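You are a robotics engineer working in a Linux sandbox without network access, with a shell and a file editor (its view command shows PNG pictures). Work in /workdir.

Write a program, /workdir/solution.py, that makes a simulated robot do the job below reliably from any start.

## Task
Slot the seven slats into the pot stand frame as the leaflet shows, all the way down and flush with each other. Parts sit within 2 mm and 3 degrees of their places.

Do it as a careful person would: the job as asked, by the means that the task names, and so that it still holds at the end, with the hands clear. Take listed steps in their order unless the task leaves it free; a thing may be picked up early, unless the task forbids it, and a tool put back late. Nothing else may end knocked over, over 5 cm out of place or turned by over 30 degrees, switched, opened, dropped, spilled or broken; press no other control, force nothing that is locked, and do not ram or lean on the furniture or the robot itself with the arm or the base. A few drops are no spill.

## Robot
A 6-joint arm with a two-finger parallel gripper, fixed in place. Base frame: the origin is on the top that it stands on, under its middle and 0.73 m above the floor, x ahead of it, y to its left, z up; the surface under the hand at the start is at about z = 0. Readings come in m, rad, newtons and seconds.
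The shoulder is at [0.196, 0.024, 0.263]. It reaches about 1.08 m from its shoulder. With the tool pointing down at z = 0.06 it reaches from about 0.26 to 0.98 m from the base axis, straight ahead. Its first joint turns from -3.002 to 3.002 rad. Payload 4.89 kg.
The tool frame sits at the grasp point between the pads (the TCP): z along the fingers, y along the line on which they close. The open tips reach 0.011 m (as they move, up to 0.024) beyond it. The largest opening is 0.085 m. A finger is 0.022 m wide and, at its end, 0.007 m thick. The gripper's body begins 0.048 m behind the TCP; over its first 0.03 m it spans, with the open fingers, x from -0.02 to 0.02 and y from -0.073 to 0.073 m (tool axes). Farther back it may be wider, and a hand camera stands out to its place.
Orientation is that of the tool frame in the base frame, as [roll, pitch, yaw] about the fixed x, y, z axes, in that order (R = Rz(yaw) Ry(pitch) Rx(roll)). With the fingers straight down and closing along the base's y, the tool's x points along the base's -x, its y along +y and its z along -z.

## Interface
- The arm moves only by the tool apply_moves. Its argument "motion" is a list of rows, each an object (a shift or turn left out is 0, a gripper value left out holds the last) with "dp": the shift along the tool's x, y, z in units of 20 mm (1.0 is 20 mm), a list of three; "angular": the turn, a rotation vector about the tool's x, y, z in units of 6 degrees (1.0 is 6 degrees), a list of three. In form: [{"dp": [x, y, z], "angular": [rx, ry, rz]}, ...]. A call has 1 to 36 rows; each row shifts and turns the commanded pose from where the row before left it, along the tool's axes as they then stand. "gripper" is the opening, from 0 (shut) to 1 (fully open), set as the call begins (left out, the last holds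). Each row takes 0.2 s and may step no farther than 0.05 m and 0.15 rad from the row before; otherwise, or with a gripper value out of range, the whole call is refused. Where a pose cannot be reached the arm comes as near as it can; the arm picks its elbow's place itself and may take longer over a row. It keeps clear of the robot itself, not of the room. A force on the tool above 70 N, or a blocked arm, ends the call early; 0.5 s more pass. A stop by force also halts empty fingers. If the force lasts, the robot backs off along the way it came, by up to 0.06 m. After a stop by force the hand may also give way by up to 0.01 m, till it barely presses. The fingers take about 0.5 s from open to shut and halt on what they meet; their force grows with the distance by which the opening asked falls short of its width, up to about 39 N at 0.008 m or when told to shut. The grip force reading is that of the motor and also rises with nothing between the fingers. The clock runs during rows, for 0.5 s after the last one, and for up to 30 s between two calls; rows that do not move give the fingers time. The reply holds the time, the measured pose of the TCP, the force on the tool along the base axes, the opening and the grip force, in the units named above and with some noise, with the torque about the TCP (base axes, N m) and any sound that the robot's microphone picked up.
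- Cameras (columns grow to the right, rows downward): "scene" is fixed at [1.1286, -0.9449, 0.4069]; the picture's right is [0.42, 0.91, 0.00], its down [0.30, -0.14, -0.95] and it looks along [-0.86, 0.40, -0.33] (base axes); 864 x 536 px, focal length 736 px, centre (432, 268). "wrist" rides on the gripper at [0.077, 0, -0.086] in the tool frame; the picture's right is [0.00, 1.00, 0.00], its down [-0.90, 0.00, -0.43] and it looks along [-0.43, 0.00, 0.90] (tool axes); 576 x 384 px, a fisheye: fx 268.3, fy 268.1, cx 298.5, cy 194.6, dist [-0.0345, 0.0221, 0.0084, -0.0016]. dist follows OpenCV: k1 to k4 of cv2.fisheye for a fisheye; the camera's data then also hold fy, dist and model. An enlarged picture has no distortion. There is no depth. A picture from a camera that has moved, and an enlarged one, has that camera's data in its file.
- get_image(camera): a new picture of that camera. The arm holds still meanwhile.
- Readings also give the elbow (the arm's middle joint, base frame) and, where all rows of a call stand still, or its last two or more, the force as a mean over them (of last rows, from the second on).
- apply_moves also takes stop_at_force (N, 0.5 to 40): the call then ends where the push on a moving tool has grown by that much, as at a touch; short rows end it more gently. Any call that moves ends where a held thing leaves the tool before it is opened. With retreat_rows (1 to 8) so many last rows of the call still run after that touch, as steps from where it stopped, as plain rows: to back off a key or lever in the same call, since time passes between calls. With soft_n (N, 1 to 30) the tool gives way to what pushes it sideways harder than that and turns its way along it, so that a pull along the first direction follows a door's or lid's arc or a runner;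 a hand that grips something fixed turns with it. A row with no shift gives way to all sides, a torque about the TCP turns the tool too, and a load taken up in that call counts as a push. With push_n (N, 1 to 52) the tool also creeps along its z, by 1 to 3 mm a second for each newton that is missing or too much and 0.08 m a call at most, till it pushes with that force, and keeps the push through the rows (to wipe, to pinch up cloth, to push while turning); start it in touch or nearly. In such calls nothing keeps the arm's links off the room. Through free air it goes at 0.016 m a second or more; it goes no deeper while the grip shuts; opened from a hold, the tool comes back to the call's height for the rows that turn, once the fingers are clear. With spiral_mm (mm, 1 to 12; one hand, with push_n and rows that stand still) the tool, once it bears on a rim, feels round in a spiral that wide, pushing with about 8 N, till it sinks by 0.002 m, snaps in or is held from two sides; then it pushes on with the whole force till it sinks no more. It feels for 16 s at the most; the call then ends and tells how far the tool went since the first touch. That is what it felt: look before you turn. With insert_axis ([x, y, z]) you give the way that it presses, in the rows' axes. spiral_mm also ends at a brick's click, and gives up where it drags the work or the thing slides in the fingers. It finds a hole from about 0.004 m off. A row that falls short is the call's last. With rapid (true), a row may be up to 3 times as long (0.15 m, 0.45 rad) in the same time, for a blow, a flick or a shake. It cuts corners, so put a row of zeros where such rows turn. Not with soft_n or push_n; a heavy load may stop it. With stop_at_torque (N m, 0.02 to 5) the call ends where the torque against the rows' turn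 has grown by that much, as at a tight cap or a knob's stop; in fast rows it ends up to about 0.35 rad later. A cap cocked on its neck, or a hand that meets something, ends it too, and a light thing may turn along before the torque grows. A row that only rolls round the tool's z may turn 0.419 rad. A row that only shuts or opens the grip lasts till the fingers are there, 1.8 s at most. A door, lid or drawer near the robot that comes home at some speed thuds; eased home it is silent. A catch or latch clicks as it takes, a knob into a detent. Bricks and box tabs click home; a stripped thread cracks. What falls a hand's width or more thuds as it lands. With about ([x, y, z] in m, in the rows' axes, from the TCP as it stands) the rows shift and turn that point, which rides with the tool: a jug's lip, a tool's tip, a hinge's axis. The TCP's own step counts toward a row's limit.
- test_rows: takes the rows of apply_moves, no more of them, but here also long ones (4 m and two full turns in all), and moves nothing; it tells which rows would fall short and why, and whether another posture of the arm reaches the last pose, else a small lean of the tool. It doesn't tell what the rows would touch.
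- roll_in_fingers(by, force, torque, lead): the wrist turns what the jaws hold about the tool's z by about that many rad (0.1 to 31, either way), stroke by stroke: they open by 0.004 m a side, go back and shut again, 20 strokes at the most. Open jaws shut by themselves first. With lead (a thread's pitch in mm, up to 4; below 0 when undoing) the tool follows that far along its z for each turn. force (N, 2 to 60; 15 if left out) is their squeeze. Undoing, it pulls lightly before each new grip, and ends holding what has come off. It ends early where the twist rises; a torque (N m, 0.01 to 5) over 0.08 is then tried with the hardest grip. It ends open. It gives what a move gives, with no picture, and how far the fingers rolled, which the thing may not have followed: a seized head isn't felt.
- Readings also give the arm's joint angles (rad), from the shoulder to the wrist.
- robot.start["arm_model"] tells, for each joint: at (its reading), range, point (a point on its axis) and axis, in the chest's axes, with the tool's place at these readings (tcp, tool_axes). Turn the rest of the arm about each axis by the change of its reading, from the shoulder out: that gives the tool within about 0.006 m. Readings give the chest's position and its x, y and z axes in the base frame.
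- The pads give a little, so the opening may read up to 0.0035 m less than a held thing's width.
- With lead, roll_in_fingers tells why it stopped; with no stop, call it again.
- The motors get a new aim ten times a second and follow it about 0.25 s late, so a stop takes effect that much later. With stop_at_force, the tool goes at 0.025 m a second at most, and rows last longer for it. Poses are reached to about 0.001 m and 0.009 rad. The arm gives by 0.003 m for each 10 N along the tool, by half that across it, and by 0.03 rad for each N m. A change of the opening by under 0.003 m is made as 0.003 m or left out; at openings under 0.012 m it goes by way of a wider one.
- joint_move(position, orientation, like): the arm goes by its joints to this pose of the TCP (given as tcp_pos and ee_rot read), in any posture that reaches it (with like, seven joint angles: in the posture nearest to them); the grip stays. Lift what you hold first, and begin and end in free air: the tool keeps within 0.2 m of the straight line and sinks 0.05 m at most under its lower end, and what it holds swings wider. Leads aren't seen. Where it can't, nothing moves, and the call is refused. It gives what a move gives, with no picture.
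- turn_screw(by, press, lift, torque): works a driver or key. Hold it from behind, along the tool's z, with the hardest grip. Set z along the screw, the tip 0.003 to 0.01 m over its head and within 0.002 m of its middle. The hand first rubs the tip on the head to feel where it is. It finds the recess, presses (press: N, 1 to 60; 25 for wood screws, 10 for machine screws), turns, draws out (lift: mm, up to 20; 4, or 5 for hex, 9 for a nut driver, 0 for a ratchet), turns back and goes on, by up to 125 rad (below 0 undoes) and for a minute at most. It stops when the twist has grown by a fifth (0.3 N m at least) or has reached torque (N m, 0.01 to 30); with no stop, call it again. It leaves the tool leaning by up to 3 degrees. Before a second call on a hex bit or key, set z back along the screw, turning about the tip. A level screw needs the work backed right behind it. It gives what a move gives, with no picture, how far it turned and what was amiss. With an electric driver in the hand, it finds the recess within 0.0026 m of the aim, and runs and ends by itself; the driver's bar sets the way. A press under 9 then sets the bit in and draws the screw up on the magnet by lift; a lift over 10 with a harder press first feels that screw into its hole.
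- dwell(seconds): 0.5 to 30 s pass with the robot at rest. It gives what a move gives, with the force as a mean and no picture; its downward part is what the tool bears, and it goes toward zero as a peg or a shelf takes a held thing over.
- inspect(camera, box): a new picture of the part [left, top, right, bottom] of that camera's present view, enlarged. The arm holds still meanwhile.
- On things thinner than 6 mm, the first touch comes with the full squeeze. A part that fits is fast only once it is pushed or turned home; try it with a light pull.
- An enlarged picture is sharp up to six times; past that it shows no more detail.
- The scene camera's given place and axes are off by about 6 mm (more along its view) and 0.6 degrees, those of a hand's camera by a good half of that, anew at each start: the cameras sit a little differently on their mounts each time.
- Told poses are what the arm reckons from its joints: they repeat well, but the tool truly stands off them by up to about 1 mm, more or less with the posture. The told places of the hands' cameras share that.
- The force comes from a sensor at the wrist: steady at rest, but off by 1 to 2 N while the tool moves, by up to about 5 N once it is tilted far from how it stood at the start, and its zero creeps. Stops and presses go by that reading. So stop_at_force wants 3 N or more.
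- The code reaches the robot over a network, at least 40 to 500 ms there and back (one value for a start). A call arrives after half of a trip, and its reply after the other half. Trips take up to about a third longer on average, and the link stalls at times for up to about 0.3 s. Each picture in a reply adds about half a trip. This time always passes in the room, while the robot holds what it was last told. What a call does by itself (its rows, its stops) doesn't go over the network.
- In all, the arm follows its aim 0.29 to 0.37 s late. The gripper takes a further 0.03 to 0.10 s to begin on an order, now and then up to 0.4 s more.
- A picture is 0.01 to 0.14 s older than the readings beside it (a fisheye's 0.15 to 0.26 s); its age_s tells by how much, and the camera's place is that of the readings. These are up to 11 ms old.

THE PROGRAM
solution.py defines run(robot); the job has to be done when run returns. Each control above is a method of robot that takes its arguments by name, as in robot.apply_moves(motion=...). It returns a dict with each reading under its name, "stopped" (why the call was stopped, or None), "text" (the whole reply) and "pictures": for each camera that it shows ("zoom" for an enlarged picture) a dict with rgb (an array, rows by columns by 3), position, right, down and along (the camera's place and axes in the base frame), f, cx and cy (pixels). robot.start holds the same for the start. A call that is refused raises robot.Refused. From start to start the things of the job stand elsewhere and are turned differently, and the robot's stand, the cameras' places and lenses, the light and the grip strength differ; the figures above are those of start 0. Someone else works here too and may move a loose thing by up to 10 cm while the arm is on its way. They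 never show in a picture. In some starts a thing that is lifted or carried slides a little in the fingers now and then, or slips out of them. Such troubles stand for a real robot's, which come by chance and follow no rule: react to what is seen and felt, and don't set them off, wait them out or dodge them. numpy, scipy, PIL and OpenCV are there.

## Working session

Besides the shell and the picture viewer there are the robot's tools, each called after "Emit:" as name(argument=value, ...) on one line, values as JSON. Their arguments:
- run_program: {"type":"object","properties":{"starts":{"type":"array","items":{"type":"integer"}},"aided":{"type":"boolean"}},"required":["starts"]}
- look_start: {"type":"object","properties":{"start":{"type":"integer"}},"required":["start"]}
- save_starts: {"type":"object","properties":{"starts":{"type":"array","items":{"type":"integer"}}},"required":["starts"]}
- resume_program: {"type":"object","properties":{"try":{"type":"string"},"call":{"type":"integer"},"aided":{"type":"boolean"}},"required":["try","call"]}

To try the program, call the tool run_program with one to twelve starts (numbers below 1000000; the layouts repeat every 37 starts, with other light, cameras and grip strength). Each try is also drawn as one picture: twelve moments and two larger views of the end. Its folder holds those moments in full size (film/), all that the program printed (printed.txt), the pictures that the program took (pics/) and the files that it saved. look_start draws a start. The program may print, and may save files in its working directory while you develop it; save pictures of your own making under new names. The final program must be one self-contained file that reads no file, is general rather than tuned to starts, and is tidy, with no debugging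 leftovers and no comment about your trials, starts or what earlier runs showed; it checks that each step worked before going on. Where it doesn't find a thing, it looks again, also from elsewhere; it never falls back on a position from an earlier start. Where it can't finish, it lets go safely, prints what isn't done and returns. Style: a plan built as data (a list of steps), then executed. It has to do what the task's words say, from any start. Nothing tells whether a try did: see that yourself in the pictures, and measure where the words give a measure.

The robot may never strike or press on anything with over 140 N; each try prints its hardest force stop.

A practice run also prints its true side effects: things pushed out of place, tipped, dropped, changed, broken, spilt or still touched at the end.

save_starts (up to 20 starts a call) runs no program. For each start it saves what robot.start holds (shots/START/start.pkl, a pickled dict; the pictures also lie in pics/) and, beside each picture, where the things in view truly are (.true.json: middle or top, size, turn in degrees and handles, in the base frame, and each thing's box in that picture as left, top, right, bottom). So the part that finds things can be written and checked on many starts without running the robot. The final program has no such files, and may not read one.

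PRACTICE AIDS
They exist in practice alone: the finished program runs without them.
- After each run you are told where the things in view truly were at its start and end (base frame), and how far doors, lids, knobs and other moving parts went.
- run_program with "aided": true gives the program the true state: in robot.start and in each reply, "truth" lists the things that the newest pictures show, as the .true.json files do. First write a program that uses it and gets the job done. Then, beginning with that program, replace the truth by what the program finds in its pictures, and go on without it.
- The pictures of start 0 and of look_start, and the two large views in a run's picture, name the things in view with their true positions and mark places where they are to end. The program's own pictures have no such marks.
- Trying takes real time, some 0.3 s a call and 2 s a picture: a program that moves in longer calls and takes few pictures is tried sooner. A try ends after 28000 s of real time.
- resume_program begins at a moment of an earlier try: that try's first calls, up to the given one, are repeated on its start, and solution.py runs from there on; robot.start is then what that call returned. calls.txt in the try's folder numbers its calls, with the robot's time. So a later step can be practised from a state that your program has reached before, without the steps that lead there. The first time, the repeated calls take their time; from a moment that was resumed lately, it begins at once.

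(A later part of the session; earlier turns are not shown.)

```bash
cd /workdir && cat p2_vision.py
```

```text
# ------------------------------------------------------------------ seeing

def ramp(value, start, end):
    return np.clip((value - start) / (end - start), 0, 1)


def colour_layers(rgb):
    """How much each pixel looks like the mat, the frame, a red or a pale slat.

    Hues are taken relative to the mat's, which cancels the camera's colour cast. Sheen
    draws all three woods toward white, so the bounds between them fan out from there.
    """
    r, g, b = cv2.split(cv2.GaussianBlur(rgb, (0, 0), 0.8) + 4)
    warm, blue = np.log(r / g), np.log(b / g)
    greenish = (warm < 0) & (blue < 0.03) & (warm + blue < -0.1) & (g > 50)
    mat_warm, mat_blue, mat_level = -0.13, -0.13, 140.0
    if greenish.mean() > 0.02:
        mat_warm, mat_blue = np.median(warm[greenish]), np.median(blue[greenish])
        mat_level = np.median(g[greenish])
    warm, blue, level = warm - mat_warm, blue - mat_blue, g / mat_level
    shade = 0.06 * ramp(level, 1.1, 0.5)
    mat = ramp(warm - shade, 0.10, 0.045) * ramp(warm + blue, 0.19, 0.10) * ramp(warm, -0.35, -0.25)
    pale = (ramp(warm - shade, 0.045, 0.10) * ramp(blue + 1.2 * warm, 0.25, 0.17)
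            * ramp(blue, -0.9, -0.7) * ramp(blue, 0.10, 0.04) * ramp(level, 0.15, 0.25))
    red = (ramp(warm - np.minimum(0.43 - 1.55 * blue, 0.68), -0.06, 0.06) * ramp(warm, 0.17, 0.24)
           * ramp(r / mat_level, 0.2, 0.4) * (1 - pale))
    brown = (1 - mat) * (1 - pale * ramp(level, 0.45, 0.6)) * ramp(warm, 0.9, 0.7) * ramp(level, 1.1, 0.8)
    return {name: layer.astype(np.float32) for name, layer in
            dict(mat=mat, brown=brown, red=red, pale=pale).items()}


def camera_pose(picture):
    axes = np.column_stack([picture["right"], picture["down"], picture["along"]])
    return make_pose(picture["position"], Rotation.from_matrix(axes).as_matrix())


class View:
    """One picture with its camera. Blockers are convex bodies that hide a part of it."""

    def __init__(self, picture, pose, blockers=()):
        self.pose = pose
        self.focal = np.array([picture["f"], picture.get("fy", picture["f"])])
        self.centre = np.array([picture["cx"], picture["cy"]]) - 0.5
        self.fisheye = picture.get("dist")
        self.rgb = np.asarray(picture["rgb"], np.float32)
        self.layers = colour_layers(self.rgb)
        self.clear = 1 - self.cover(blockers)
        if self.fisheye is not None:
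            rows, columns = np.indices(self.clear.shape)
            self.clear *= np.hypot(columns - self.centre[0], rows - self.centre[1]) < self.focal[0]

    def project(self, points, pose=None):
        """Pixels of base-frame points; those behind the camera land outside the picture."""
        local = carry(inverse(self.pose if pose is None else pose), points)
        flat = local[..., :2] / np.maximum(local[..., 2:], 1e-4)
        if self.fisheye is not None:
            radius = np.maximum(np.linalg.norm(flat, axis=-1, keepdims=True), 1e-9)
            angle = np.arctan(radius)
            flat = flat / radius * angle * np.polyval([*self.fisheye[::-1], 1], angle ** 2)
        return np.clip(flat * self.focal + self.centre, -5000, 5000)

    def contains(self, pixels, margin=0):
        size = np.array(self.rgb.shape[1::-1]) - 1
        return np.all((pixels >= margin) & (pixels <= size - margin), axis=-1)

    def layer_at(self, name, points):
        return sample(self.layers[name], self.project(points))

    def cover(self, bodies):
        """Mask of the pixels that the convex bodies (base-frame corners) cover."""
        mask = np.zeros(self.rgb.shape[:2], np.float32)
        for body in bodies:
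            hull = cv2.convexHull(np.round(self.project(body) * 16).astype(np.int32))
            cv2.fillConvexPoly(mask, hull, 1, shift=4)
        return mask


def sample(image, pixels):
    """Bilinear values at the pixels; zero outside the picture."""
    pixels = np.asarray(pixels, np.float32)
    grid = pixels if pixels.ndim == 3 else pixels[None]
    values = cv2.remap(image, grid, None, cv2.INTER_LINEAR)
    return values if pixels.ndim == 3 else values[0]


Edges = namedtuple("Edges", "view points normals pixels")


def above_mirroring_faces(points, eye):
    """A wall seen nearly edge-on mirrors the mat, so the frame seems to end at its upper edge."""
    on_wall = np.abs(points[:, :2]) > FRAME_OUTER / 2 - 0.1 * MM
    edge_on = np.abs(eye[:2] - points[:, :2]) < np.tan(4 * DEG) * eye[2]
    mirrored = np.any(on_wall & edge_on, axis=1) & (points[:, 2] < 0)
    return np.where(mirrored[:, None], points * [1, 1, -1], points)


def outline(view, shape, pose, hidden, spacing=4.0):
    """Points of the part's silhouette, in its own axes, with their outward picture normals."""
    points, normals = [np.zeros((0, 3))], [np.zeros((0, 2))]
    for solid in SOLIDS[shape]:
        pixels = view.project(carry(pose, solid))
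        hull = cv2.convexHull(pixels.astype(np.float32), returnPoints=False).ravel()
        for a, b in zip(hull, np.roll(hull, -1)):
            step = pixels[b] - pixels[a]
            length = np.linalg.norm(step)
            count = min(int((length - 2) / spacing), 120)
            if count > 0:
                share = (np.arange(count)[:, None] + 1) / (count + 1)
                points.append(solid[a] + share * (solid[b] - solid[a]))
                normals.append(np.tile([step[1] / length, -step[0] / length], (count, 1)))
    points, normals = np.vstack(points), np.vstack(normals)
    if not len(points):
        return points, normals
    pixels = view.project(carry(pose, points))
    beyond = view.clear * (1 - view.cover(placed_solids(shape, pose) + list(hidden)))
    keep = (view.contains(pixels, 5) & (sample(beyond, pixels + 3 * normals) > 0.7)
            & (sample(view.clear, pixels - 2 * normals) > 0.7))
    if shape == "frame":
        keep &= np.any(np.abs(points[:, :2]) > FRAME_OUTER / 2 - MM, axis=1)
        points = above_mirroring_faces(points, (inverse(pose) @ view.pose)[:3, 3])
    return points[keep], normals[keep]


def find_edges(view, shape, colour, pose, reach, hidden=()):
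    """Search across the silhouette, up to reach (m) each way, for where the part ends."""
    points, normals = outline(view, shape, pose, hidden)
    if not len(points):
        return Edges(view, points, normals, normals)
    depth = np.linalg.norm(pose[:3, 3] - view.pose[:3, 3])
    span = int(max(3, reach * view.focal[0] / depth)) + 4
    offsets = np.arange(-span, span + 0.1, 0.5)
    starts = view.project(carry(pose, points))
    lines = starts[:, None] + offsets[None, :, None] * normals[:, None]
    side = normals[:, None, ::-1] * [1, -1]

    def profile(image):
        return sum(sample(image, lines + k * side) for k in (-1, 0, 1)) / 3

    own = 1 - profile(view.layers["mat"])
    if shape != "frame":
        own = (own + profile(view.layers[colour])) / 2
    drop = np.zeros_like(own)
    drop[:, 6:-6] = (own[:, :-12] + own[:, 3:-9] - own[:, 9:-3] - own[:, 12:]) / 2
    rough = np.argmax(drop * (1 - 0.3 * np.abs(offsets) / span), axis=1)
    rows = np.arange(len(points))
    colours = profile(view.rgb)
    hue = colours - 0.75 * colours.mean(axis=2, keepdims=True)
    slope = np.zeros_like(own)
    slope[:, 1:-1] = np.sum((hue[:, 2:] - hue[:, :-2]) ** 2, axis=2)
    slope *= np.abs(np.arange(len(offsets)) - rough[:, None]) <= 5
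    weight = np.maximum(slope - 0.3 * slope.max(axis=1, keepdims=True), 0) + 1e-9
    found = (weight * offsets).sum(axis=1) / weight.sum(axis=1)
    pixels = starts + found[:, None] * normals
    keep = (drop[rows, rough] > 0.25) & view.contains(pixels, 5)
    return Edges(view, points[keep], normals[keep], pixels[keep])


def edge_errors(edges, pose, camera=None):
    """Pixels by which the model's silhouette lies outside the edges found."""
    pixels = edges.view.project(carry(pose, edges.points), camera)
    return np.sum((pixels - edges.pixels) * edges.normals, axis=1)


def robust_solve(errors, freedom, start, scale):
    """Least squares that discounts errors beyond scale, with priors of width freedom about zero."""
    freedom = np.asarray(freedom, float)
    values = np.array(start, float)
    free = np.flatnonzero(freedom > 0)
    for _ in range(3):
        error = errors(values)
        slopes = np.column_stack([(errors(values + 1e-5 * np.eye(len(values))[k]) - error) / 1e-5
                                  for k in free])
        step = np.zeros(len(free))
        for _ in range(6):
            weight = 1 / (1 + ((error + slopes @ step) / scale) ** 2) / (2 * scale) ** 2
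            normal = slopes.T @ (slopes * weight[:, None]) + np.diag(freedom[free] ** -2)
            step = -np.linalg.solve(normal, slopes.T @ (weight * error)
                                    + values[free] / freedom[free] ** 2)
        values[free] += step
    return values


class Fit(namedtuple("Fit", "pose support sides edges")):
    """A part's pose, with the share of its visible silhouette that agrees with the pictures:
    in all (support) and at its back end, its front end and its two flanks (sides)."""

    @property
    def sound(self):
        return self.sound_in_front and self.sides[0] > 0.3

    @property
    def sound_in_front(self):
        return self.support > 0.55 and min(self.sides[1:]) > 0.3


# How freely a fit may shift a part along, across and up, and turn it about these directions.
ON_TABLE = (20 * MM, 20 * MM, MM, 0, 0, 10 * DEG)
ANYHOW = (20 * MM, 20 * MM, 20 * MM, 3 * DEG, 10 * DEG, 10 * DEG)
IN_HAND = (6 * MM, 0.6 * MM, 1.5 * MM, 0.3 * DEG, 3 * DEG, 0.4 * DEG)
SWELL = 0.3


def side_counts(shape, points):
    """How many of a part's points lie on each of its four sides."""
    end = np.vstack(SOLIDS[shape])[:, 0].max() - 1.3 * MM
    x, y = points[:, :2].T
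    return np.bincount(np.where(np.abs(x) > end, x > 0, 2 + (y > 0)), minlength=4)


def fit_part(views, shape, colour, guess, freedom=ON_TABLE, reach=6 * MM, hidden=()):
    """Move the part's model from the guess until its silhouette lies on the pictures' edges.

    Blur may swell the silhouette by a fraction of a pixel, which is solved for as well.
    """
    if on_its_side(guess):
        freedom = np.take(freedom, [0, 2, 1, 3, 5, 4])
    change = np.zeros(7)
    for share, scale in ((1, 3.0), (0.7, 1.5), (0.35, 0.8), (0, 0.5), (0, 0.4)):
        edges = [find_edges(view, shape, colour, nudged(guess, change), reach * share, hidden)
                 for view in views]
        if sum(len(e.points) for e in edges) < 12:
            return Fit(guess, 0.0, np.zeros(4), edges)
        change = robust_solve(
            lambda c: np.concatenate([edge_errors(e, nudged(guess, c)) for e in edges]) + c[6],
            [*freedom, SWELL], change, scale)
    pose = nudged(guess, change)
    points = np.vstack([e.points for e in edges])
    errors = np.abs(np.concatenate([edge_errors(e, pose) for e in edges]) + change[6])
    visible = sum(side_counts(shape, outline(view, shape, pose, hidden)[0]) for view in views)
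    shares = np.where(visible > 2, side_counts(shape, points[errors < 2.6]) / np.maximum(visible, 1), 1)
    return Fit(pose, np.sum(errors < 1.3) / max(visible.sum(), 1), shares, edges)


def fit_loose_slat(views, size, colour, place, freedom, hidden):
    """The best fit of a slat at the place, on whichever face it may lie."""
    guesses = [raised(way, (cross_section(way)[1] - HEIGHT) / 2) for way in four_ways(place)]
    return max((fit_part(views, size, colour, guess, freedom, 9 * MM, hidden) for guess in guesses),
               key=lambda fit: fit.support)


def fit_mount(views, frame):
    """The hand camera's error on its mount, and the frame's pose, from several views of it."""
    told = [view.pose for view in views]
    values = np.zeros(13)
    freedom = [5 * MM] * 3 + [0.6 * DEG] * 3 + [*ON_TABLE, SWELL]
    for reach, scale in ((10 * MM, 4.0), (5 * MM, 1.5), (2 * MM, 0.6), (0, 0.4)):
        edges = [find_edges(view, "frame", "brown", nudged(frame, values[6:]), reach)
                 for view in views]
        values = robust_solve(
            lambda v: np.concatenate([edge_errors(e, nudged(frame, v[6:]), nudged(camera, v))
                                      for e, camera in zip(edges, told)]) + v[12], freedom, values, scale)
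        for view, camera in zip(views, told):
            view.pose = nudged(camera, values)
    return nudged(np.eye(4), values), nudged(frame, values[6:])


class TopMap:
    """The table around a point as seen from above, carved from one or more views."""

    def __init__(self, views, centre, half_width, cell, heights=(2 * MM, 11 * MM)):
        ticks = np.arange(-half_width, half_width, cell)
        x, y = np.meshgrid(centre[0] + ticks, centre[1] + ticks)
        self.origin, self.cell = np.array([x[0, 0], y[0, 0]]), cell
        self.layers = {name: np.zeros(x.shape, np.float32) for name in views[0].layers}
        self.seen = np.zeros(x.shape, np.float32)
        for view in views:
            pixels = [view.project(np.dstack([x, y, np.full_like(x, z)])) for z in heights]
            seen = np.min([sample(view.clear, p) for p in pixels], axis=0)
            self.seen += seen
            for name, layer in view.layers.items():
                merge = np.max if name == "mat" else np.min
                self.layers[name] += seen * merge([sample(layer, p) for p in pixels], axis=0)
        for layer in self.layers.values():
            layer /= np.maximum(self.seen, 1)

    def cells(self, points):
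        return (np.asarray(points)[..., :2] - self.origin) / self.cell

    def values(self, image, pose, points):
        """The image's values at points given in the level axes of the pose."""
        return sample(image, self.cells(points @ pose[:2, :2].T + pose[:2, 3]))

    def distances(self, mask):
        """How far each cell of the mask lies from its border."""
        return cv2.distanceTransform(np.pad(mask, 1).astype(np.uint8), cv2.DIST_L2, 5)[1:-1, 1:-1] * self.cell

    def search(self, template, count, apart):
        """The best (score, pose) matches of a template, a list of (image, points).

        The score is the product of each image's mean at its points.
        """
        radius = int(max(np.linalg.norm(points, axis=1).max() for _, points in template) / self.cell) + 2
        best = np.zeros(self.seen.shape, np.float32)
        best_yaw = np.zeros_like(best)
        for yaw in np.arange(0, np.pi, 4 * DEG):
            score = np.ones_like(best)
            for image, points in template:
                kernel = np.zeros((2 * radius + 1,) * 2, np.float32)
                turned = points @ level_pose(0, 0, 0, yaw)[:2, :2].T
                columns, rows = np.round(turned / self.cell).astype(int).T + radius
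                np.add.at(kernel, (rows, columns), 1 / len(points))
                score *= cv2.filter2D(image, -1, kernel, borderType=cv2.BORDER_CONSTANT)
            best_yaw[score > best] = yaw
            best = np.maximum(best, score)
        places = []
        for _ in range(count):
            row, column = np.unravel_index(np.argmax(best), best.shape)
            x, y = self.origin + self.cell * np.array([column, row])
            places.append((float(best[row, column]), level_pose(x, y, HEIGHT / 2, best_yaw[row, column])))
            cv2.circle(best, (int(column), int(row)), int(apart / self.cell), 0, -1)
        return places


def patch(x_range, y_range, step=2):
    """Points that fill a rectangle and its mirror images about both axes; ranges in mm."""
    x, y = np.meshgrid(*[np.arange(low, high + 0.1, step) for low, high in (x_range, y_range)])
    points = np.column_stack([x.ravel(), y.ravel()]) * MM
    return np.vstack([points * signs for signs in itertools.product((-1, 1), repeat=2)])


def frame_places(top, count=3):
    """Where a dark ring of the frame's size stands on the mat."""
    (ox, oy), (ix, iy) = FRAME_OUTER / 2 / MM, FRAME_INNER / 2 / MM
    walls = np.vstack([patch((0, ox - 4), (iy + 8, oy - 4)), patch((ix + 8, ox - 4), (0, iy + 8))])
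    around = np.vstack([patch((0, ox), (oy + 6, oy + 14)), patch((ox + 6, ox + 14), (0, oy))])
    hole = patch((0, ix - 6), (0, iy - 6), 4)
    brown, mat = top.layers["brown"], top.layers["mat"]
    return top.search([(brown, walls), (mat, around), (1 - brown, hole)], count, 0.2)


def slat_places(top, size, colour):
    """Where a bar of the slat's colour and length lies, with other colours around it."""
    half = LENGTH[size] / 2 / MM
    own = top.layers[colour]
    other = (1 - own) * np.where(top.seen > 0.5, 1, 0.6).astype(np.float32)
    template = [(own, patch((0, half - 4), (0, 2))),
                (np.maximum(top.layers["mat"], 0.7 * other), patch((0, half), (17, 19)))]
    for image, points in ((own, patch((half - 18, half - 4), (0, 2))), (other, patch((half + 5, half + 17), (0, 2)))):
        template += [(image, points[points[:, 0] * side > 0]) for side in (-1, 1)]
    return top.search(template, 6, 18 * MM)


def open_ground(top, frame):
    """Where the map shows the mat, the frame or only narrow things, so that nothing tall stands there."""
    ground = (top.layers["mat"] > 0.6).astype(np.uint8)
    footprint = top.cells(np.vstack(placed_solids("frame", frame)))
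    cv2.fillConvexPoly(ground, cv2.convexHull(np.round(footprint).astype(np.int32)), 1)
    kernel = cv2.getStructuringElement(cv2.MORPH_ELLIPSE, (int(44 * MM / top.cell) | 1,) * 2)
    return cv2.morphologyEx(ground, cv2.MORPH_CLOSE, kernel).astype(np.float32)


def bare_mat(top):
    """The largest stretch of mat in the map on which nothing lies."""
    _, labels, stats, _ = cv2.connectedComponentsWithStats((top.layers["mat"] > 0.6).astype(np.uint8))
    return labels == 1 + np.argmax(np.append(stats[1:, cv2.CC_STAT_AREA], 0))
```

```bash
cd /workdir && cat p3_hand.py
```

```text
# ------------------------------------------------------------------ the arm and hand

class Trouble(Exception):
    """A step did not work out."""


FULL_OPENING = 85 * MM
CAMERA_IN_TOOL = (77 * MM, 0, -86 * MM)
WIDE_BOX = [125, 10, 471, 366]


def tip_reach(opening):
    """How far the finger tips stand beyond the TCP."""
    return float(np.interp(opening, np.array([17, 29, 42, 85]) * MM, np.array([24.3, 23.6, 22.2, 11]) * MM))


def finger_drop(pose, opening):
    """How far the fingers' lowest corner lies under the TCP."""
    return np.abs(pose[2, :3]) @ [11 * MM, opening / 2 + 7 * MM, tip_reach(opening)]


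def gripper_bodies(opening):
    """The gripper's fingers, links and palm as convex bodies in the tool's axes."""
    tip, inner = tip_reach(opening), opening / 2
    finger = block((-12 * MM, inner, tip - 40 * MM), (12 * MM, inner + 15 * MM, tip + MM))
    links = np.vstack([block((-20 * MM, inner + MM, tip - 44 * MM), (20 * MM, inner + 24 * MM, tip - 32 * MM)),
                       block((-20 * MM, 9 * MM, -62 * MM), (20 * MM, 72 * MM, -44 * MM))])
    palm = block((-30 * MM, -45 * MM, -80 * MM), (22 * MM, 45 * MM, -57 * MM))
    return [finger, links, finger * [1, -1, 1], links * [1, -1, 1], palm]


def tool_pose(position, yaw, lean=(0, 0, 0)):
    """The tool pointing down with its x along yaw, then leaned about its own level axes."""
    return level_pose(*position, yaw) @ FLIP @ make_pose(rotation=lean)


def lean_of(pose):
    """The turn, in the tool's axes, that has taken it away from pointing straight down."""
    down = -pose[2, :3]
    axis = np.cross(down, [0, 0, 1])
    size = np.linalg.norm(axis)
    return axis / max(size, 1e-9) * np.arctan2(size, down[2])


def heading_of(pose):
    """The tool's yaw with its lean taken out."""
    return yaw_of(pose @ make_pose(rotation=-lean_of(pose)))


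def backed_off(pose, by):
    return pose @ make_pose((0, 0, -by))


def rows_through(poses):
    """The rows of a call that lead from the first pose through the others."""
    changes = [inverse(a) @ b for a, b in zip(poses, poses[1:])]
    return [{"dp": (change[:3, 3] / (20 * MM)).tolist(), "angular": (turn_of(change) / (6 * DEG)).tolist()}
            for change in changes]


class Hand:
    """Moves the tool along straight lines, works the fingers and takes pictures."""

    def __init__(self, robot):
        self.robot = robot
        self.reading = robot.start
        self.aim = self.pose
        self.squeezing = False
        seen = inverse(self.pose) @ camera_pose(robot.start["pictures"]["wrist"])
        self.mount = moved_to(seen, CAMERA_IN_TOOL)
        model = robot.start["arm_model"]
        points, axes = np.array(model["point"]), np.array(model["axis"])
        across = np.eye(3) - np.outer(axes[1], axes[1])
        self.hub = points[0] + robot.start["chest position"]
        self.arm_length = sum(np.linalg.norm(across @ (points[b] - points[a])) for a, b in ((1, 3), (3, 4)))
        self.side_offset = abs((points[5] - points[0]) @ axes[1])
        self.wrist_offset = np.linalg.norm(across @ (points[6] - points[4]) - (
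            (points[6] - points[4]) @ axes[6]) * axes[6])
        self.hand_length = (np.array(model["tcp"]) - points[5]) @ axes[6]

    @property
    def pose(self):
        turn = Rotation.from_euler("xyz", self.reading["ee_rot"]).as_matrix()
        return make_pose(self.reading["tcp_pos"], turn)

    @property
    def opening(self):
        return self.reading["width"]

    @property
    def holding(self):
        return self.squeezing and self.opening > THICK / 2

    def polar(self, position):
        """Level distance and bearing of the position from the first joint."""
        x, y = position[:2] - self.hub[:2]
        return np.array([np.hypot(x, y), np.arctan2(y, x)])

    def point_at(self, radius, bearing, height):
        return np.append(self.hub[:2] + radius * np.array([np.cos(bearing), np.sin(bearing)]), height)

    def outward(self, position):
        """Level direction from the first joint to the position."""
        bearing = self.polar(position)[1]
        return np.array([np.cos(bearing), np.sin(bearing), 0])

    def facing(self, position, twist=0.0, lean=(0, 0, 0)):
        """The tool at the position, twisted from the middle of the wrist's range."""
        return tool_pose(position, self.polar(np.asarray(position))[1] + np.pi + twist, lean)

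    def twist(self, pose):
        """The tool's yaw from the middle of the wrist's range, where the camera faces the base."""
        return wrap(heading_of(pose) - self.polar(pose[:3, 3])[1] - np.pi)

    def slack(self, pose):
        """How far the arm is from being fully stretched at this tool pose."""
        wrist = pose[:3, 3] - self.hand_length * pose[:3, 2] - self.hub
        out = np.sqrt(max(wrist[0] ** 2 + wrist[1] ** 2 - self.side_offset ** 2, 0))
        lean = np.arctan2(pose[:3, 2] @ self.outward(pose[:3, 3]), -pose[2, 2])
        return self.arm_length - np.hypot(out - self.wrist_offset * np.cos(lean),
                                          wrist[2] - self.wrist_offset * np.sin(lean))

    def reaching(self, point, axis, back=0.0):
        """The most upright tool pose in reach, back from the point, whose jaws lie along axis."""
        out = self.outward(point)
        axis = -axis if axis @ out > 0 else axis
        for lean in np.arange(0, 41) * DEG:
            z = out * np.sin(lean) - np.array([0, 0, np.cos(lean)])
            y = np.cross(z, axis)
            y /= np.linalg.norm(y)
            pose = make_pose(point - back * z, np.column_stack([np.cross(y, z), y, z]))
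            if self.slack(pose) > 3 * MM:
                return pose
        raise Trouble("a slat lies out of reach")

    def path(self, start, goal, step):
        """Poses along a straight line, turning the way round that the wrist allows."""
        leans, twists = [lean_of(p) for p in (start, goal)], [self.twist(p) for p in (start, goal)]
        swing = abs(wrap(self.polar(goal[:3, 3])[1] - self.polar(start[:3, 3])[1]))
        turn = abs(twists[1] - twists[0]) + np.linalg.norm(leans[1] - leans[0]) + 1.5 * swing
        count = int(np.ceil(max(np.linalg.norm(goal[:3, 3] - start[:3, 3]) / step, turn / 0.13, 1)))
        ends = ((start[:3, 3], goal[:3, 3]), twists, leans)
        return [self.facing(*[a + share * (b - a) for a, b in ends]) for share in np.arange(1, count + 1) / count]

    def can_move(self, *goals):
        reply = self.robot.test_rows(motion=rows_through([self.aim, *goals]))
        return "every row is in reach" in reply["text"]

    def move(self, *goals, step=30 * MM, opening=None, settle=0, touch=None):
        """Go through the goals; with touch, only until that force is felt. True if it got there."""
        poses = [self.aim]
        for goal in goals:
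            poses += self.path(poses[-1], goal, step)
        poses += [poses[-1]] * settle
        options = {"stop_at_force": touch} if touch else {}
        if opening is not None:
            options["gripper"] = opening / FULL_OPENING
        for first in range(0, len(poses) - 1, 36):
            leg = poses[first:first + 37]
            self.send(rows_through(leg), **options)
            if self.reading["stopped"] or not close(leg[-1], self.pose, 8 * MM, 2.5 * DEG):
                nearest = min(leg, key=lambda pose: np.linalg.norm(pose[:3, 3] - self.pose[:3, 3]))
                on_course = close(nearest, self.pose, step + 8 * MM, DEG)
                self.aim = moved_to(nearest, self.pose[:3, 3]) if on_course else self.pose
                return False
            self.aim = leg[-1]
        return True

    def send(self, rows, **options):
        """One call to the arm, after which what the fingers held must still be there."""
        held = self.holding and "gripper" not in options
        self.reading = self.robot.apply_moves(motion=rows, **options)
        if "gripper" in options:
            self.squeezing = options["gripper"] == 0
        if held and not self.holding:
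            self.aim = self.pose
            raise Trouble("the slat slipped out of the fingers")

    def go(self, *goals, **options):
        """A move through free air, which has to arrive."""
        if not self.move(*goals, **options):
            raise Trouble("the arm was held up on its way")

    def toward(self, goal, **options):
        """Move by what the measured pose lacks of the goal."""
        return self.move(self.aim @ inverse(self.pose) @ goal, **options)

    def slide(self, shifts, force):
        """Make the level shifts (base frame) while pushing straight down with that force."""
        axes = self.aim[:3, :3]
        rows = [{"dp": (shift @ axes / (20 * MM)).tolist()} for shift in shifts]
        self.send(rows, push_n=force, insert_axis=(-axes[2]).tolist())
        self.aim = moved_to(self.aim, self.pose[:3, 3])

    def work_down(self, force, radius):
        """Push down while circling a little, as one eases a part in."""
        ring = np.array([(0, 0), (1, 0), (0, 1), (-1, 0), (0, -1), (1, 0), (0, 0)]) * radius
        steps = np.diff(ring, axis=0) @ level_pose(0, 0, 0, yaw_of(self.aim))[:3, :2].T
        self.slide([shift for step in steps for shift in (step, 0 * step)], force)

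    def set_opening(self, opening):
        self.move(opening=opening, settle=1)

    def look(self, box=None):
        """A view from the hand camera: all of it, or the box enlarged."""
        if box is None:
            picture = self.robot.get_image(camera="wrist")["pictures"]["wrist"]
        else:
            picture = self.robot.inspect(camera="wrist", box=box)["pictures"]["zoom"]
        bodies = [carry(self.pose, body) for body in gripper_bodies(self.opening)]
        return View(picture, self.pose @ self.mount, bodies)

    def look_from_room(self):
        picture = self.robot.get_image(camera="scene")["pictures"]["scene"]
        return View(picture, camera_pose(picture))
```

```bash
cd /workdir && cat p4_job.py
```

```text
# ------------------------------------------------------------------ the job

Seat = namedtuple("Seat", "size colour offset")

# Heights of the TCP: over the leaflet, for an overview, and for moving about with an empty hand.
HIGH, SURVEY, LOW = 0.34, 0.24, 0.11
# Heights of a held slat's middle: on its way, and over its seat.
CARRIED, HOVER = 50 * MM, 44 * MM
# Heights of what a fallen slat may have come to rest on.
FLOORS = (0, 12 * MM, 24 * MM)
# How far down a slat the fingers reach, how far above home it meets its pockets or
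# notches, and how far short of the fingers' lowest place it may be let go.
BITE = {"long": 12 * MM, "short": 7.5 * MM}
ENTRY = {"long": 12 * MM, "short": 20 * MM}
SPARE = {"long": 5 * MM, "short": 2.5 * MM}
TIP = tip_reach(THICK)


def seat_pose(frame, seat):
    if seat.size == "long":
        return frame @ level_pose(0, seat.offset, POCKET_FLOOR, 0)
    return frame @ level_pose(seat.offset, 0, POCKET_FLOOR, np.pi / 2)


def in_line(slat, other, aside):
    """Whether two slats overlap along one line, to within that distance to the side."""
    off = inverse(other) @ slat
    return abs(off[0, 3]) < 60 * MM and abs(off[1, 3]) < aside and abs(off[1, 0]) < np.sin(6 * DEG)


def end_grip(size):
    """The tool's pose in a lying slat's axes when it holds the end, leaning out beyond it."""
    tips = (LENGTH[size] / 2 - 18.3 * MM, 0, 4 * MM)
    return backed_off(tool_pose(tips, np.pi, (0, np.pi / 4, 0)), TIP)


def upended(slat, size, tilt, yaw):
    """The lying slat turned by yaw and tilted, with its lower end just off the table."""
    height = LENGTH[size] / 2 * np.sin(tilt) + HEIGHT / 2 * np.cos(tilt) + 8 * MM
    return at_height(slat, height) @ level_pose(0, 0, 0, yaw) @ make_pose(rotation=(0, -tilt, 0))


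def raising(slat, size, yaw):
    """Tool poses that raise a lying slat by its end until it hangs plumb, turned by yaw."""
    return [upended(slat, size, share * np.pi / 2, share * yaw) @ end_grip(size) for share in np.linspace(0, 1, 7)]


class Job:
    def __init__(self, robot):
        self.hand = Hand(robot)
        self.frame = None
        self.filled = []        # seats that are done
        self.overview = []      # the latest wide views of the table
        self.visited = []       # places in these views that have been dealt with
        self.closeups = []      # the latest close views of a slat
        self.clearing = None    # the free place where a fallen slat was laid
        self.grip = None        # the held slat's pose, as it lay, in the tool's axes
        self.origin = None      # where the held slat lay
        self.last_at = None     # where the present slat last left the hand

    # ---- getting about

    def over_frame(self, height, twist, shift=(0, 0)):
        return self.hand.facing([*(self.frame[:2, 3] + shift), height], twist)

    def rise(self, height=LOW):
        if self.hand.aim[2, 3] < height:
            self.hand.move(at_height(self.hand.aim, height), step=15 * MM)

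    def climb(self):
        """Get above everything on the table, stepping aside where the arm cannot rise straight."""
        hand = self.hand
        radius, bearing = hand.polar(hand.aim[:3, 3])
        for aside in np.array([0, 2, -2, 4, -4, 6, -6]) * DEG:
            goal = moved_to(hand.aim, hand.point_at(radius, bearing + aside, HIGH))
            if hand.can_move(goal):
                hand.go(goal, step=15 * MM)
                return
        raise Trouble("the arm cannot rise")

    def travel(self, goal, **options):
        """Go to the goal. Long ways and wide turns lead over the frame, where there is room."""
        hand = self.hand
        middle = [*self.frame[:2, 3], max(hand.aim[2, 3], goal[2, 3])]
        way = [] if close(hand.aim, goal, 0.12, 30 * DEG) else [moved_to(hand.aim, middle), moved_to(goal, middle)]
        hand.go(*way, goal, **options)

    # ---- finding the frame

    def spot_frame(self, position, height):
        """Swing round to look down at the position; True if the frame stands about there."""
        hand = self.hand
        start = [*hand.polar(hand.aim[:3, 3]), hand.twist(hand.aim)]
        radius, bearing = hand.polar(position)
        arc = [hand.facing(hand.point_at(r, b, height), twist)
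               for r, b, twist in np.linspace(start, [np.clip(radius, 0.45, 0.82), bearing, 0], 6)[1:]]
        if not hand.can_move(*arc):
            return False
        hand.go(*arc, settle=3)
        view = hand.look()
        score, guess = frame_places(TopMap([view], hand.aim[:2, 3], 0.45, 3 * MM, (3 * MM, 17 * MM)), 1)[0]
        fit = fit_part([view], "frame", "brown", guess, (20 * MM, 20 * MM, 5 * MM, 0, 0, 10 * DEG), 8 * MM)
        if score < 0.3 or not fit.sound:
            return False
        self.settle_frame(fit.pose)
        return True

    def settle_frame(self, pose):
        self.frame = at_height(pose if self.frame is None else same_way(pose, self.frame), HEIGHT / 2)

    def find_frame(self):
        """Look where the frame was last, then where the room camera shows one, then from on high."""
        hand = self.hand
        if self.frame is not None:
            self.rise(SURVEY)
            if self.spot_frame(self.frame[:3, 3], SURVEY):
                return
        self.climb()
        room = TopMap([hand.look_from_room()], hand.hub, 1.1, 5 * MM, (3 * MM, 17 * MM))
        places = [place for score, place in frame_places(room) if score > 0.25] + [hand.aim]
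        if not any(self.spot_frame(place[:3, 3], HIGH) for place in places):
            raise Trouble("the frame was not found")

    def calibrate(self):
        """Learn how the hand camera sits on its mount from views of the frame from all sides."""
        hand = self.hand
        views = []
        for height, twist, shift, box in (
                (SURVEY, 0, (0, 0), None), (SURVEY, 115, (0, 0), None), (0.12, 115, (0, 0), WIDE_BOX),
                (0.14, 0, (0.04, 0), WIDE_BOX), (0.14, 0, (-0.04, 0), WIDE_BOX),
                (0.12, -115, (0, 0), WIDE_BOX), (SURVEY, -115, (0, 0), None)):
            hand.go(self.over_frame(height, twist * DEG, shift), settle=3)
            views.append(hand.look(box))
        error, frame = fit_mount(views, self.frame)
        fits = [fit_part([view], "frame", "brown", frame, reach=2 * MM) for view in views]
        if not all(fit.sound and close(fit.pose, frame, 2 * MM, DEG) for fit in fits):
            raise Trouble("the views of the frame disagree")
        hand.mount, self.frame = hand.mount @ error, frame
        self.overview, self.visited = [view for view in views if view.fisheye is not None], []

    # ---- finding slats

    def survey(self, height=SURVEY):
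        self.rise(height)
        views = []
        for twist in (-115, 0, 115):
            self.hand.go(self.over_frame(height, twist * DEG), settle=3)
            views.append(self.hand.look())
        self.overview, self.visited = views, []

    def table_map(self):
        return TopMap(self.overview, self.frame[:2, 3], 0.46, 2 * MM)

    def seated_solids(self, colours=("red", "pale")):
        return [solid for seat in self.filled if seat.colour in colours
                for solid in placed_solids(seat.size, seat_pose(self.frame, seat))]

    def loose_places(self, seat, views, centre, half_width, floors):
        """(score, pose) of what looks like such a slat in the views, outside the filled seats."""
        seated = [seat_pose(self.frame, other) for other in self.filled if other.colour == seat.colour]
        places = []
        for floor in floors:
            top = TopMap(views, centre[:2, 3], half_width, 2 * MM, (floor + 2 * MM, floor + 11 * MM))
            places += [(score, raised(place, floor)) for score, place in slat_places(top, seat.size, seat.colour)
                       if score > 0.3 and not any(in_line(place, other, 12 * MM) for other in seated)]
        return places

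    def places_on_table(self, seat, floors):
        """Likely places of such a slat, clear of tall things: the plainest, then the nearest first."""
        top = self.table_map()
        ground, about = open_ground(top, self.frame), patch((0, 60), (0, 30), 6)
        places = [(self.hand.polar(place[:3, 3])[0] / 4 - score, place)
                  for score, place in self.loose_places(seat, self.overview, self.frame, 0.46, floors)
                  if top.values(ground, place, about).mean() > 0.9]
        return [place for _, place in sorted(places, key=lambda entry: entry[0])]

    def places_near(self, seat, guess, floors):
        places = self.loose_places(seat, self.closeups, guess, 0.2, floors)
        return [place for _, place in sorted(places, key=lambda entry: 10 * distance(entry[1], guess) - entry[0])]

    def look_along(self, place, offset):
        """A close view of the place, from that far toward the frame's side of it."""
        side = place[:3, 1] * (offset if place[:2, 1] @ (self.frame - place)[:2, 3] > 0 else -offset)
        self.rise()
        self.travel(self.hand.reaching(at_height(place, LOW)[:3, 3] + side, place[:3, 0]),
                    opening=FULL_OPENING, settle=3)
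        return self.hand.look(WIDE_BOX)

    def look_closely(self, seat, guess, fallen=False):
        """The pose of such a slat at or near the guess, or None. Unless upright it takes two views."""
        hidden = self.seated_solids([seat.colour])
        self.closeups = [self.look_along(guess, 55 * MM)]
        for place in [] if fallen else self.places_near(seat, guess, FLOORS[:1])[:1]:
            fit = fit_loose_slat(self.closeups, seat.size, seat.colour, place, ON_TABLE, hidden)
            if fit.sound and fit.support > 0.75 and stands_upright(fit.pose):
                return on_table(fit.pose)
        for guess in self.places_near(seat, guess, FLOORS)[:1]:
            self.closeups.append(self.look_along(guess, -15 * MM))
            fits = [fit_loose_slat(self.closeups, seat.size, seat.colour, place, ANYHOW, hidden)
                    for place in self.places_near(seat, guess, FLOORS)[:3] if distance(place, guess) < 30 * MM]
            for fit in sorted(fits, key=lambda fit: -fit.support):
                if fit.support > 0.45:
                    return on_table(fit.pose) if stands_upright(fit.pose) else fit.pose
        return None

    def find_slat(self, seat):
        """Look where the slat last was, then where the overview shows one, then in a new overview."""
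        if self.last_at is not None:
            slat = self.look_closely(seat, self.last_at, fallen=True)
            if slat is not None:
                return slat
        for floors in (FLOORS[:1], FLOORS):
            if floors == FLOORS:
                self.survey(HIGH)
            for guess in self.places_on_table(seat, floors)[:6]:
                if all(distance(guess, other) > 15 * MM for other in self.visited):
                    slat = self.look_closely(seat, guess)
                    self.visited.append(guess if slat is None else slat)
                    if slat is not None:
                        return slat
        raise Trouble("no such slat was found")

    # ---- taking and setting down

    def grasp_for(self, seat, slat, along):
        """The tool pose and opening that take the slat from above, that far from its middle."""
        width, height = cross_section(slat)
        bite = 8 * MM if on_its_side(slat) else BITE[seat.size]
        point = carry(as_it_lies(slat), [along, 0, height / 2 - bite])
        grasp = self.hand.reaching(point, slat[:3, 0], TIP)
        opening = width + 9 * MM + 10 * MM * np.sin(np.linalg.norm(lean_of(grasp)))
        point[2] = max(point[2], 1.5 * MM + np.abs(grasp[2, :2]) @ [11 * MM, opening / 2 + 7 * MM])
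        return self.hand.reaching(point, slat[:3, 0], TIP), opening

    def room_beside(self, slat, along, length):
        """The share of bare mat on the slat's right and on its left, about that point of it."""
        top = TopMap(self.closeups, slat[:2, 3], 0.12, 2 * MM)
        half = cross_section(slat)[0] / 2 / MM
        points = patch((0, length / 2 / MM), (half + 5, half + 11)) + [along, 0]
        shares = top.values(top.layers["mat"], on_table(slat), points)
        return shares[points[:, 1] < 0].mean(), shares[points[:, 1] > 0].mean()

    def grasp_points(self, seat, slat):
        """Where along the slat to take it: first where there is room, and near its middle."""
        points = [np.mean(span) for span in spans_between(NOTCHES[seat.size], LENGTH[seat.size] / 2)]
        if seat.size == "short" and not on_its_side(slat):
            points.append(0.0)
        if slat[2, 3] > POCKET_FLOOR + HEIGHT:
            return sorted(points, key=abs)
        return sorted(points, key=lambda along: (min(self.room_beside(slat, along, 22 * MM)) < 0.5, abs(along)))

    def close_on(self, slat):
        """Shut the fingers on the slat, which lines itself up between them."""
        hand = self.hand
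        hand.set_opening(0)
        if not (hand.holding and hand.opening < HEIGHT + 5 * MM):
            hand.set_opening(hand.opening + 10 * MM)
            raise Trouble("the fingers missed the slat")
        self.origin = same_way(as_it_lies(slat), hand.pose)
        held = inverse(hand.pose) @ self.origin
        self.grip = make_pose(held[:3, 3] * [1, 0, 1], (0, -np.arctan2(held[2, 0], held[0, 0]), 0)) @ FLIP

    def pick(self, seat, slat, along):
        """Take the slat at that point and lift it. False if the fingers find no room there."""
        hand = self.hand
        grasp, opening = self.grasp_for(seat, slat, along)
        hand.go(backed_off(grasp, 25 * MM), opening=opening, settle=3, touch=8)
        facing = same_way(slat, grasp)
        along, slat = along * np.sign(facing[:3, 0] @ slat[:3, 0]), facing
        fit = fit_part([hand.look(WIDE_BOX)], seat.size, seat.colour, slat, reach=3 * MM,
                       hidden=self.seated_solids([seat.colour]))
        seen = fit.sound_in_front if stands_upright(slat) else fit.support > 0.35
        if not (seen and close(fit.pose, slat, 4 * MM, 3 * DEG)):
            raise Trouble("the slat is no longer where it was")
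        slat = at_height(fit.pose, slat[2, 3])
        grasp, _ = self.grasp_for(seat, slat, along)
        hand.toward(grasp, step=4 * MM, touch=5)
        if not close(hand.pose, grasp, 3 * MM, 2 * DEG):
            self.rise(grasp[2, 3] + 45 * MM)
            return False
        self.close_on(slat)
        lowest = np.vstack(placed_solids(seat.size, slat))[:, 2].min()
        self.rise(hand.aim[2, 3] + max(CARRIED - HEIGHT / 2 - lowest, 15 * MM))
        return True

    def holding_at(self, slat):
        """The tool pose that has the held slat in that pose, either way round."""
        return min((pose @ inverse(self.grip) for pose in (slat, slat @ HALF_TURN)),
                   key=lambda pose: abs(self.hand.twist(pose)))

    def bring(self, place):
        """Carry the held slat, level and at an easy pace, to above the place."""
        height = max(CARRIED, place[2, 3] + 20 * MM)
        self.travel(self.holding_at(level_pose(*place[:2, 3], height, yaw_of(place))), step=15 * MM)

    def lower(self):
        """Lower the held slat until something bears it."""
        hand = self.hand
        if hand.move(at_height(hand.aim, finger_drop(hand.aim, hand.opening) - 5 * MM), step=2 * MM, touch=4):
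            raise Trouble("nothing bears the slat")

    def slat_left(self):
        self.last_at, self.grip = on_table(self.hand.pose @ self.grip), None

    def release(self, gap=9 * MM):
        self.slat_left()
        self.hand.set_opening(self.hand.opening + gap)

    # ---- a slat that has fallen

    def drag_clear(self, slat):
        """Draw the slat toward its free side with the shut finger tips on top of it."""
        hand = self.hand
        right, left = self.room_beside(slat, 0, 0.12)
        top = carry(as_it_lies(slat), [0, 0, cross_section(slat)[1] / 2])
        goal = hand.reaching(top, slat[:3, 0], tip_reach(0))
        hand.go(raised(goal, 20 * MM), opening=0, settle=2)
        hand.move(raised(goal, -8 * MM), step=1.5 * MM, touch=4)
        step = on_table(slat)[:3, 1] * np.copysign(2 * MM, left - right)
        hand.slide([0 * step] * 3 + [step] * 12, 4)
        self.last_at = on_table(moved_to(slat, hand.pose[:3, 3]))

    def find_clearing(self, size):
        """A place on bare mat, far from tall things, where the arm can stand a slat on end."""
        hand, top = self.hand, self.table_map()
        bare, ground = top.distances(bare_mat(top)), top.distances(open_ground(top, self.frame))
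        under_slat, under_hand = (np.linspace((a, 0), (b, 0), 12) for a, b in ((-0.08, 0.09), (-0.05, 0.18)))
        places = []
        for radius, aside, yaw in itertools.product(
                np.arange(0.46, 0.63, 0.02), np.arange(-50, 51, 2) * DEG, np.array([0, -20, 20]) * DEG):
            bearing = hand.polar(self.frame[:3, 3])[1] + aside
            place = level_pose(*hand.point_at(radius, bearing, HEIGHT / 2), bearing + yaw)
            places.append((min(top.values(bare, place, under_slat).min() / 0.06,
                               top.values(ground, place, under_hand).min() / 0.14), place))
        for room, place in sorted(places, key=lambda entry: -entry[0])[:30]:
            one_way, other_way = (raising(place, size, side * np.pi / 4) for side in (-1, 1))
            if room > 0.4 and hand.can_move(at_height(one_way[0], LOW), *one_way, *other_way[::-1]):
                return place
        raise Trouble("there is no free place to lay the slat")

    def in_clearing(self, slat):
        return self.clearing is not None and close(
            same_way(as_it_lies(slat), self.clearing), self.clearing, 20 * MM, 8 * DEG)

    def turn_over(self, seat, slat):
        """A quarter turn toward upright: stand the slat on end, take its other faces, lay it down."""
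        hand = self.hand
        lying = on_table(same_way(slat, self.clearing))
        swing = -np.copysign(np.pi / 2, slat[:3, 2] @ lying[:3, 1])
        grasp = lying @ end_grip(seat.size)
        hand.go(at_height(backed_off(grasp, 25 * MM), LOW), opening=HEIGHT + 14 * MM)
        hand.go(backed_off(grasp, 25 * MM), settle=2, touch=8)
        hand.toward(grasp, step=3 * MM, touch=5)
        if not close(hand.pose, grasp, 3 * MM, 2 * DEG):
            raise Trouble("the fingers met something at the slat's end")
        self.close_on(lying)
        hand.go(*raising(lying, seat.size, -swing / 2), step=12 * MM, settle=3)
        self.lower()
        self.release(25 * MM)
        pivot = make_pose(lying[:3, 3])
        hand.go(*[pivot @ level_pose(0, 0, 0, share * swing) @ inverse(pivot) @ hand.aim
                  for share in np.linspace(0, 1, 19)[1:]], settle=3)
        hand.set_opening(0)
        if not hand.holding:
            raise Trouble("the slat did not stay standing")
        self.grip = inverse(end_grip(seat.size)) @ HALF_TURN
        hand.go(*raising(lying, seat.size, swing / 2)[::-1], step=12 * MM, settle=2)
        self.lower()
        self.release()
        hand.go(backed_off(hand.aim, 25 * MM), step=5 * MM)
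        self.rise()
        hand.go(hand.facing(at_height(lying, LOW)[:3, 3]))

    def fetch(self, seat):
        """Get such a slat into the hand, upright and by its middle. False if it is in its seat."""
        for _ in range(7):
            slat = self.find_slat(seat)
            home = seat_pose(self.frame, seat)
            if in_line(slat, home, 3 * MM) and close(same_way(slat, home), home, 8 * MM, 8 * DEG):
                return False
            if self.in_clearing(slat) and not stands_upright(slat):
                self.turn_over(seat, slat)
                continue
            along = next((along for along in self.grasp_points(seat, slat)[:3] if self.pick(seat, slat, along)), None)
            if along is None:
                self.drag_clear(slat)
            elif abs(along) < MM and stands_upright(slat):
                return True
            else:
                self.clearing = self.find_clearing(seat.size)
                self.bring(self.clearing)
                self.lower()
                self.release()
        raise Trouble("the slat could not be set upright")

    # ---- slotting a slat in

    def sight_seat(self, seat):
        """Hover over the seat and measure both it and the held slat. Gives the slat's goal."""
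        hand = self.hand
        goal = self.holding_at(at_height(seat_pose(self.frame, seat), HOVER))
        hand.go(goal, step=5 * MM, touch=5, settle=3)
        view = hand.look(WIDE_BOX)
        held = fit_part([view], seat.size, seat.colour, hand.pose @ self.grip, IN_HAND)
        if not held.sound_in_front:
            raise Trouble("the slat has shifted in the fingers")
        frame = fit_part([view], "frame", "brown", self.frame,
                         hidden=self.seated_solids() + placed_solids(seat.size, held.pose))
        if not frame.sound:
            raise Trouble("the frame is no longer where it was")
        self.settle_frame(frame.pose)
        self.grip = inverse(hand.pose) @ held.pose
        return same_way(seat_pose(frame.pose, seat), held.pose)

    def line_up(self, seat, target):
        """Bring the slat over the target. The arm's steps are coarse, so its misses are averaged out."""
        hand = self.hand
        goal = target @ inverse(self.grip)
        ends = np.array([[-1, 0, 0], [1, 0, 0]]) * LENGTH[seat.size] / 2 - [0, 0, HEIGHT / 2]
        hand.toward(goal, step=4 * MM, touch=5, settle=2)
        for count in range(2, 7):
            miss = inverse(hand.pose) @ goal
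            aim = nudged(hand.aim, np.append(miss[:3, 3], turn_of(miss)) / count)
            hand.move(raised(nudged(aim, [2 * MM, 2 * MM, 0, 0, 0, 1.5 * DEG]), 2 * MM), aim, settle=2)
            off = carry(inverse(target) @ hand.pose @ self.grip, ends) - ends
            if np.abs(off[:, :2]).max() < (0.3 + 0.1 * count) * MM:
                return

    def insert(self, seat):
        """Lower the held slat into its pockets, as deep as the fingers can follow, and let go."""
        hand = self.hand
        self.bring(seat_pose(self.frame, seat))
        for _ in range(4):
            home = self.sight_seat(seat)
            self.line_up(seat, raised(home, ENTRY[seat.size] + 3 * MM))
            lowest = (home @ inverse(self.grip))[2, 3]
            if seat.size == "short":
                lowest = max(lowest, POCKET_FLOOR + HEIGHT + finger_drop(hand.pose, THICK))
            hand.move(raised(hand.aim, lowest - hand.pose[2, 3]), step=MM, touch=8, settle=1)
            if hand.pose[2, 3] > lowest + SPARE[seat.size]:
                hand.work_down(6, 1.2 * MM)
            if hand.pose[2, 3] < lowest + SPARE[seat.size]:
                self.release(7 * MM)
                return
            hand.go(raised(hand.aim, CARRIED - (hand.pose @ self.grip)[2, 3]), step=3 * MM)
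        raise Trouble("the slat does not go into its pockets")

    def press(self, seat, along, force):
        """Press on the seated slat with shut fingers. Gives how far it stands proud there."""
        hand = self.hand
        home = seat_pose(self.frame, seat)
        goal = tool_pose(carry(home, [along, 0, HEIGHT / 2 + tip_reach(0)]), yaw_of(same_way(home, hand.aim)))
        self.rise(goal[2, 3] + 18 * MM)
        hand.go(raised(goal, 18 * MM), opening=0, settle=2)
        hand.move(raised(goal, -12 * MM), step=1.5 * MM, touch=force)
        return hand.pose[2, 3] - goal[2, 3]

    def press_home(self, seat):
        """Press the slat's middle, and if that is not enough, harder and at both ends as well."""
        end = LENGTH[seat.size] / 2 - 11 * MM
        for points, force, allowed in (([0], 12, MM), ([-end, end, 0], 22, 1.4 * MM)):
            proud = [self.press(seat, along, force) for along in points]
            if all(-3 * MM < height < allowed for height in proud):
                return
        raise Trouble("the slat is not all the way down")

    def seen_in_seat(self, view, seat):
        top = np.array([[x, 0, HEIGHT / 2] for x in np.linspace(-0.47, 0.47, 40) * LENGTH[seat.size]])
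        if seat.size == "long":
            top = top[np.abs(top[:, :1] - NOTCHES["long"]).min(axis=1) > NOTCH / 2 + 2 * MM]
        points = carry(seat_pose(self.frame, seat), top)
        clear = sample(view.clear, view.project(points)) > 0.5
        return clear.any() and view.layer_at(seat.colour, points[clear]).mean() > 0.6

    def place(self, seat):
        if self.fetch(seat):
            self.insert(seat)
        self.press_home(seat)
        self.rise(0.09)
        self.hand.move(opening=FULL_OPENING, settle=4)
        if not self.seen_in_seat(self.hand.look(WIDE_BOX), seat):
            raise Trouble("the slat is not in its seat")
        self.filled.append(seat)
        self.last_at = None

    def check_stand(self):
        """See that every slat is still in its seat, and lift the hand clear."""
        hand = self.hand
        hand.go(self.over_frame(0.14, hand.twist(hand.aim)), opening=FULL_OPENING, settle=3)
        view = hand.look(WIDE_BOX)
        if not all(self.seen_in_seat(view, seat) for seat in self.filled):
            raise Trouble("a slat is not in its seat")
        self.rise(SURVEY)

    # ---- when something goes wrong

    def withdraw(self):
        """Set down what the hand holds, where it came from if possible, and lift the hand clear."""
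        hand = self.hand
        if hand.holding:
            with contextlib.suppress(Trouble):
                self.rise(hand.aim[2, 3] + CARRIED - (hand.pose @ self.grip)[2, 3])
                self.bring(self.origin)
        if hand.holding:
            self.lower()
            self.release()
        if self.grip is not None:
            self.slat_left()
        self.rise()
        if self.frame is not None:
            hand.go(self.over_frame(hand.aim[2, 3], hand.twist(hand.aim)), opening=FULL_OPENING)

    def take_stock(self):
        """Start afresh from an empty hand and a new look at the table."""
        self.withdraw()
        self.find_frame()
        self.survey()


# ------------------------------------------------------------------ the plan

Step = namedtuple("Step", "name action arguments", defaults=[()])

PLAN = [
    Step("find the frame", Job.find_frame),
    Step("measure the frame", Job.calibrate),
    Step("slot in the long red slat", Job.place, [Seat("long", "red", 0)]),
    Step("slot in the first long pale slat", Job.place, [Seat("long", "pale", PITCH)]),
    Step("slot in the second long pale slat", Job.place, [Seat("long", "pale", -PITCH)]),
    Step("slot in the first short pale slat", Job.place, [Seat("short", "pale", PITCH / 2)]),
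    Step("slot in the second short pale slat", Job.place, [Seat("short", "pale", -PITCH / 2)]),
    Step("slot in the first short red slat", Job.place, [Seat("short", "red", 1.5 * PITCH)]),
    Step("slot in the second short red slat", Job.place, [Seat("short", "red", -1.5 * PITCH)]),
    Step("check the finished stand", Job.check_stand),
]
ATTEMPTS = 6


def carry_out(job, step, refusal):
    """Do one step, taking stock and trying again when it goes wrong. True if it worked."""
    for attempt in range(ATTEMPTS):
        try:
            if attempt:
                job.take_stock()
            step.action(job, *step.arguments)
            return True
        except (Trouble, refusal) as trouble:
            print(f"{step.name}: {trouble}")
    return False


def run(robot):
    job = Job(robot)
    for number, step in enumerate(PLAN):
        if not carry_out(job, step, robot.Refused):
            with contextlib.suppress(Trouble, robot.Refused):
                job.withdraw()
            print("Not done:", "; ".join(left.name for left in PLAN[number:]))
            return
    print("All seven slats are in the frame, pressed home and flush.")
```

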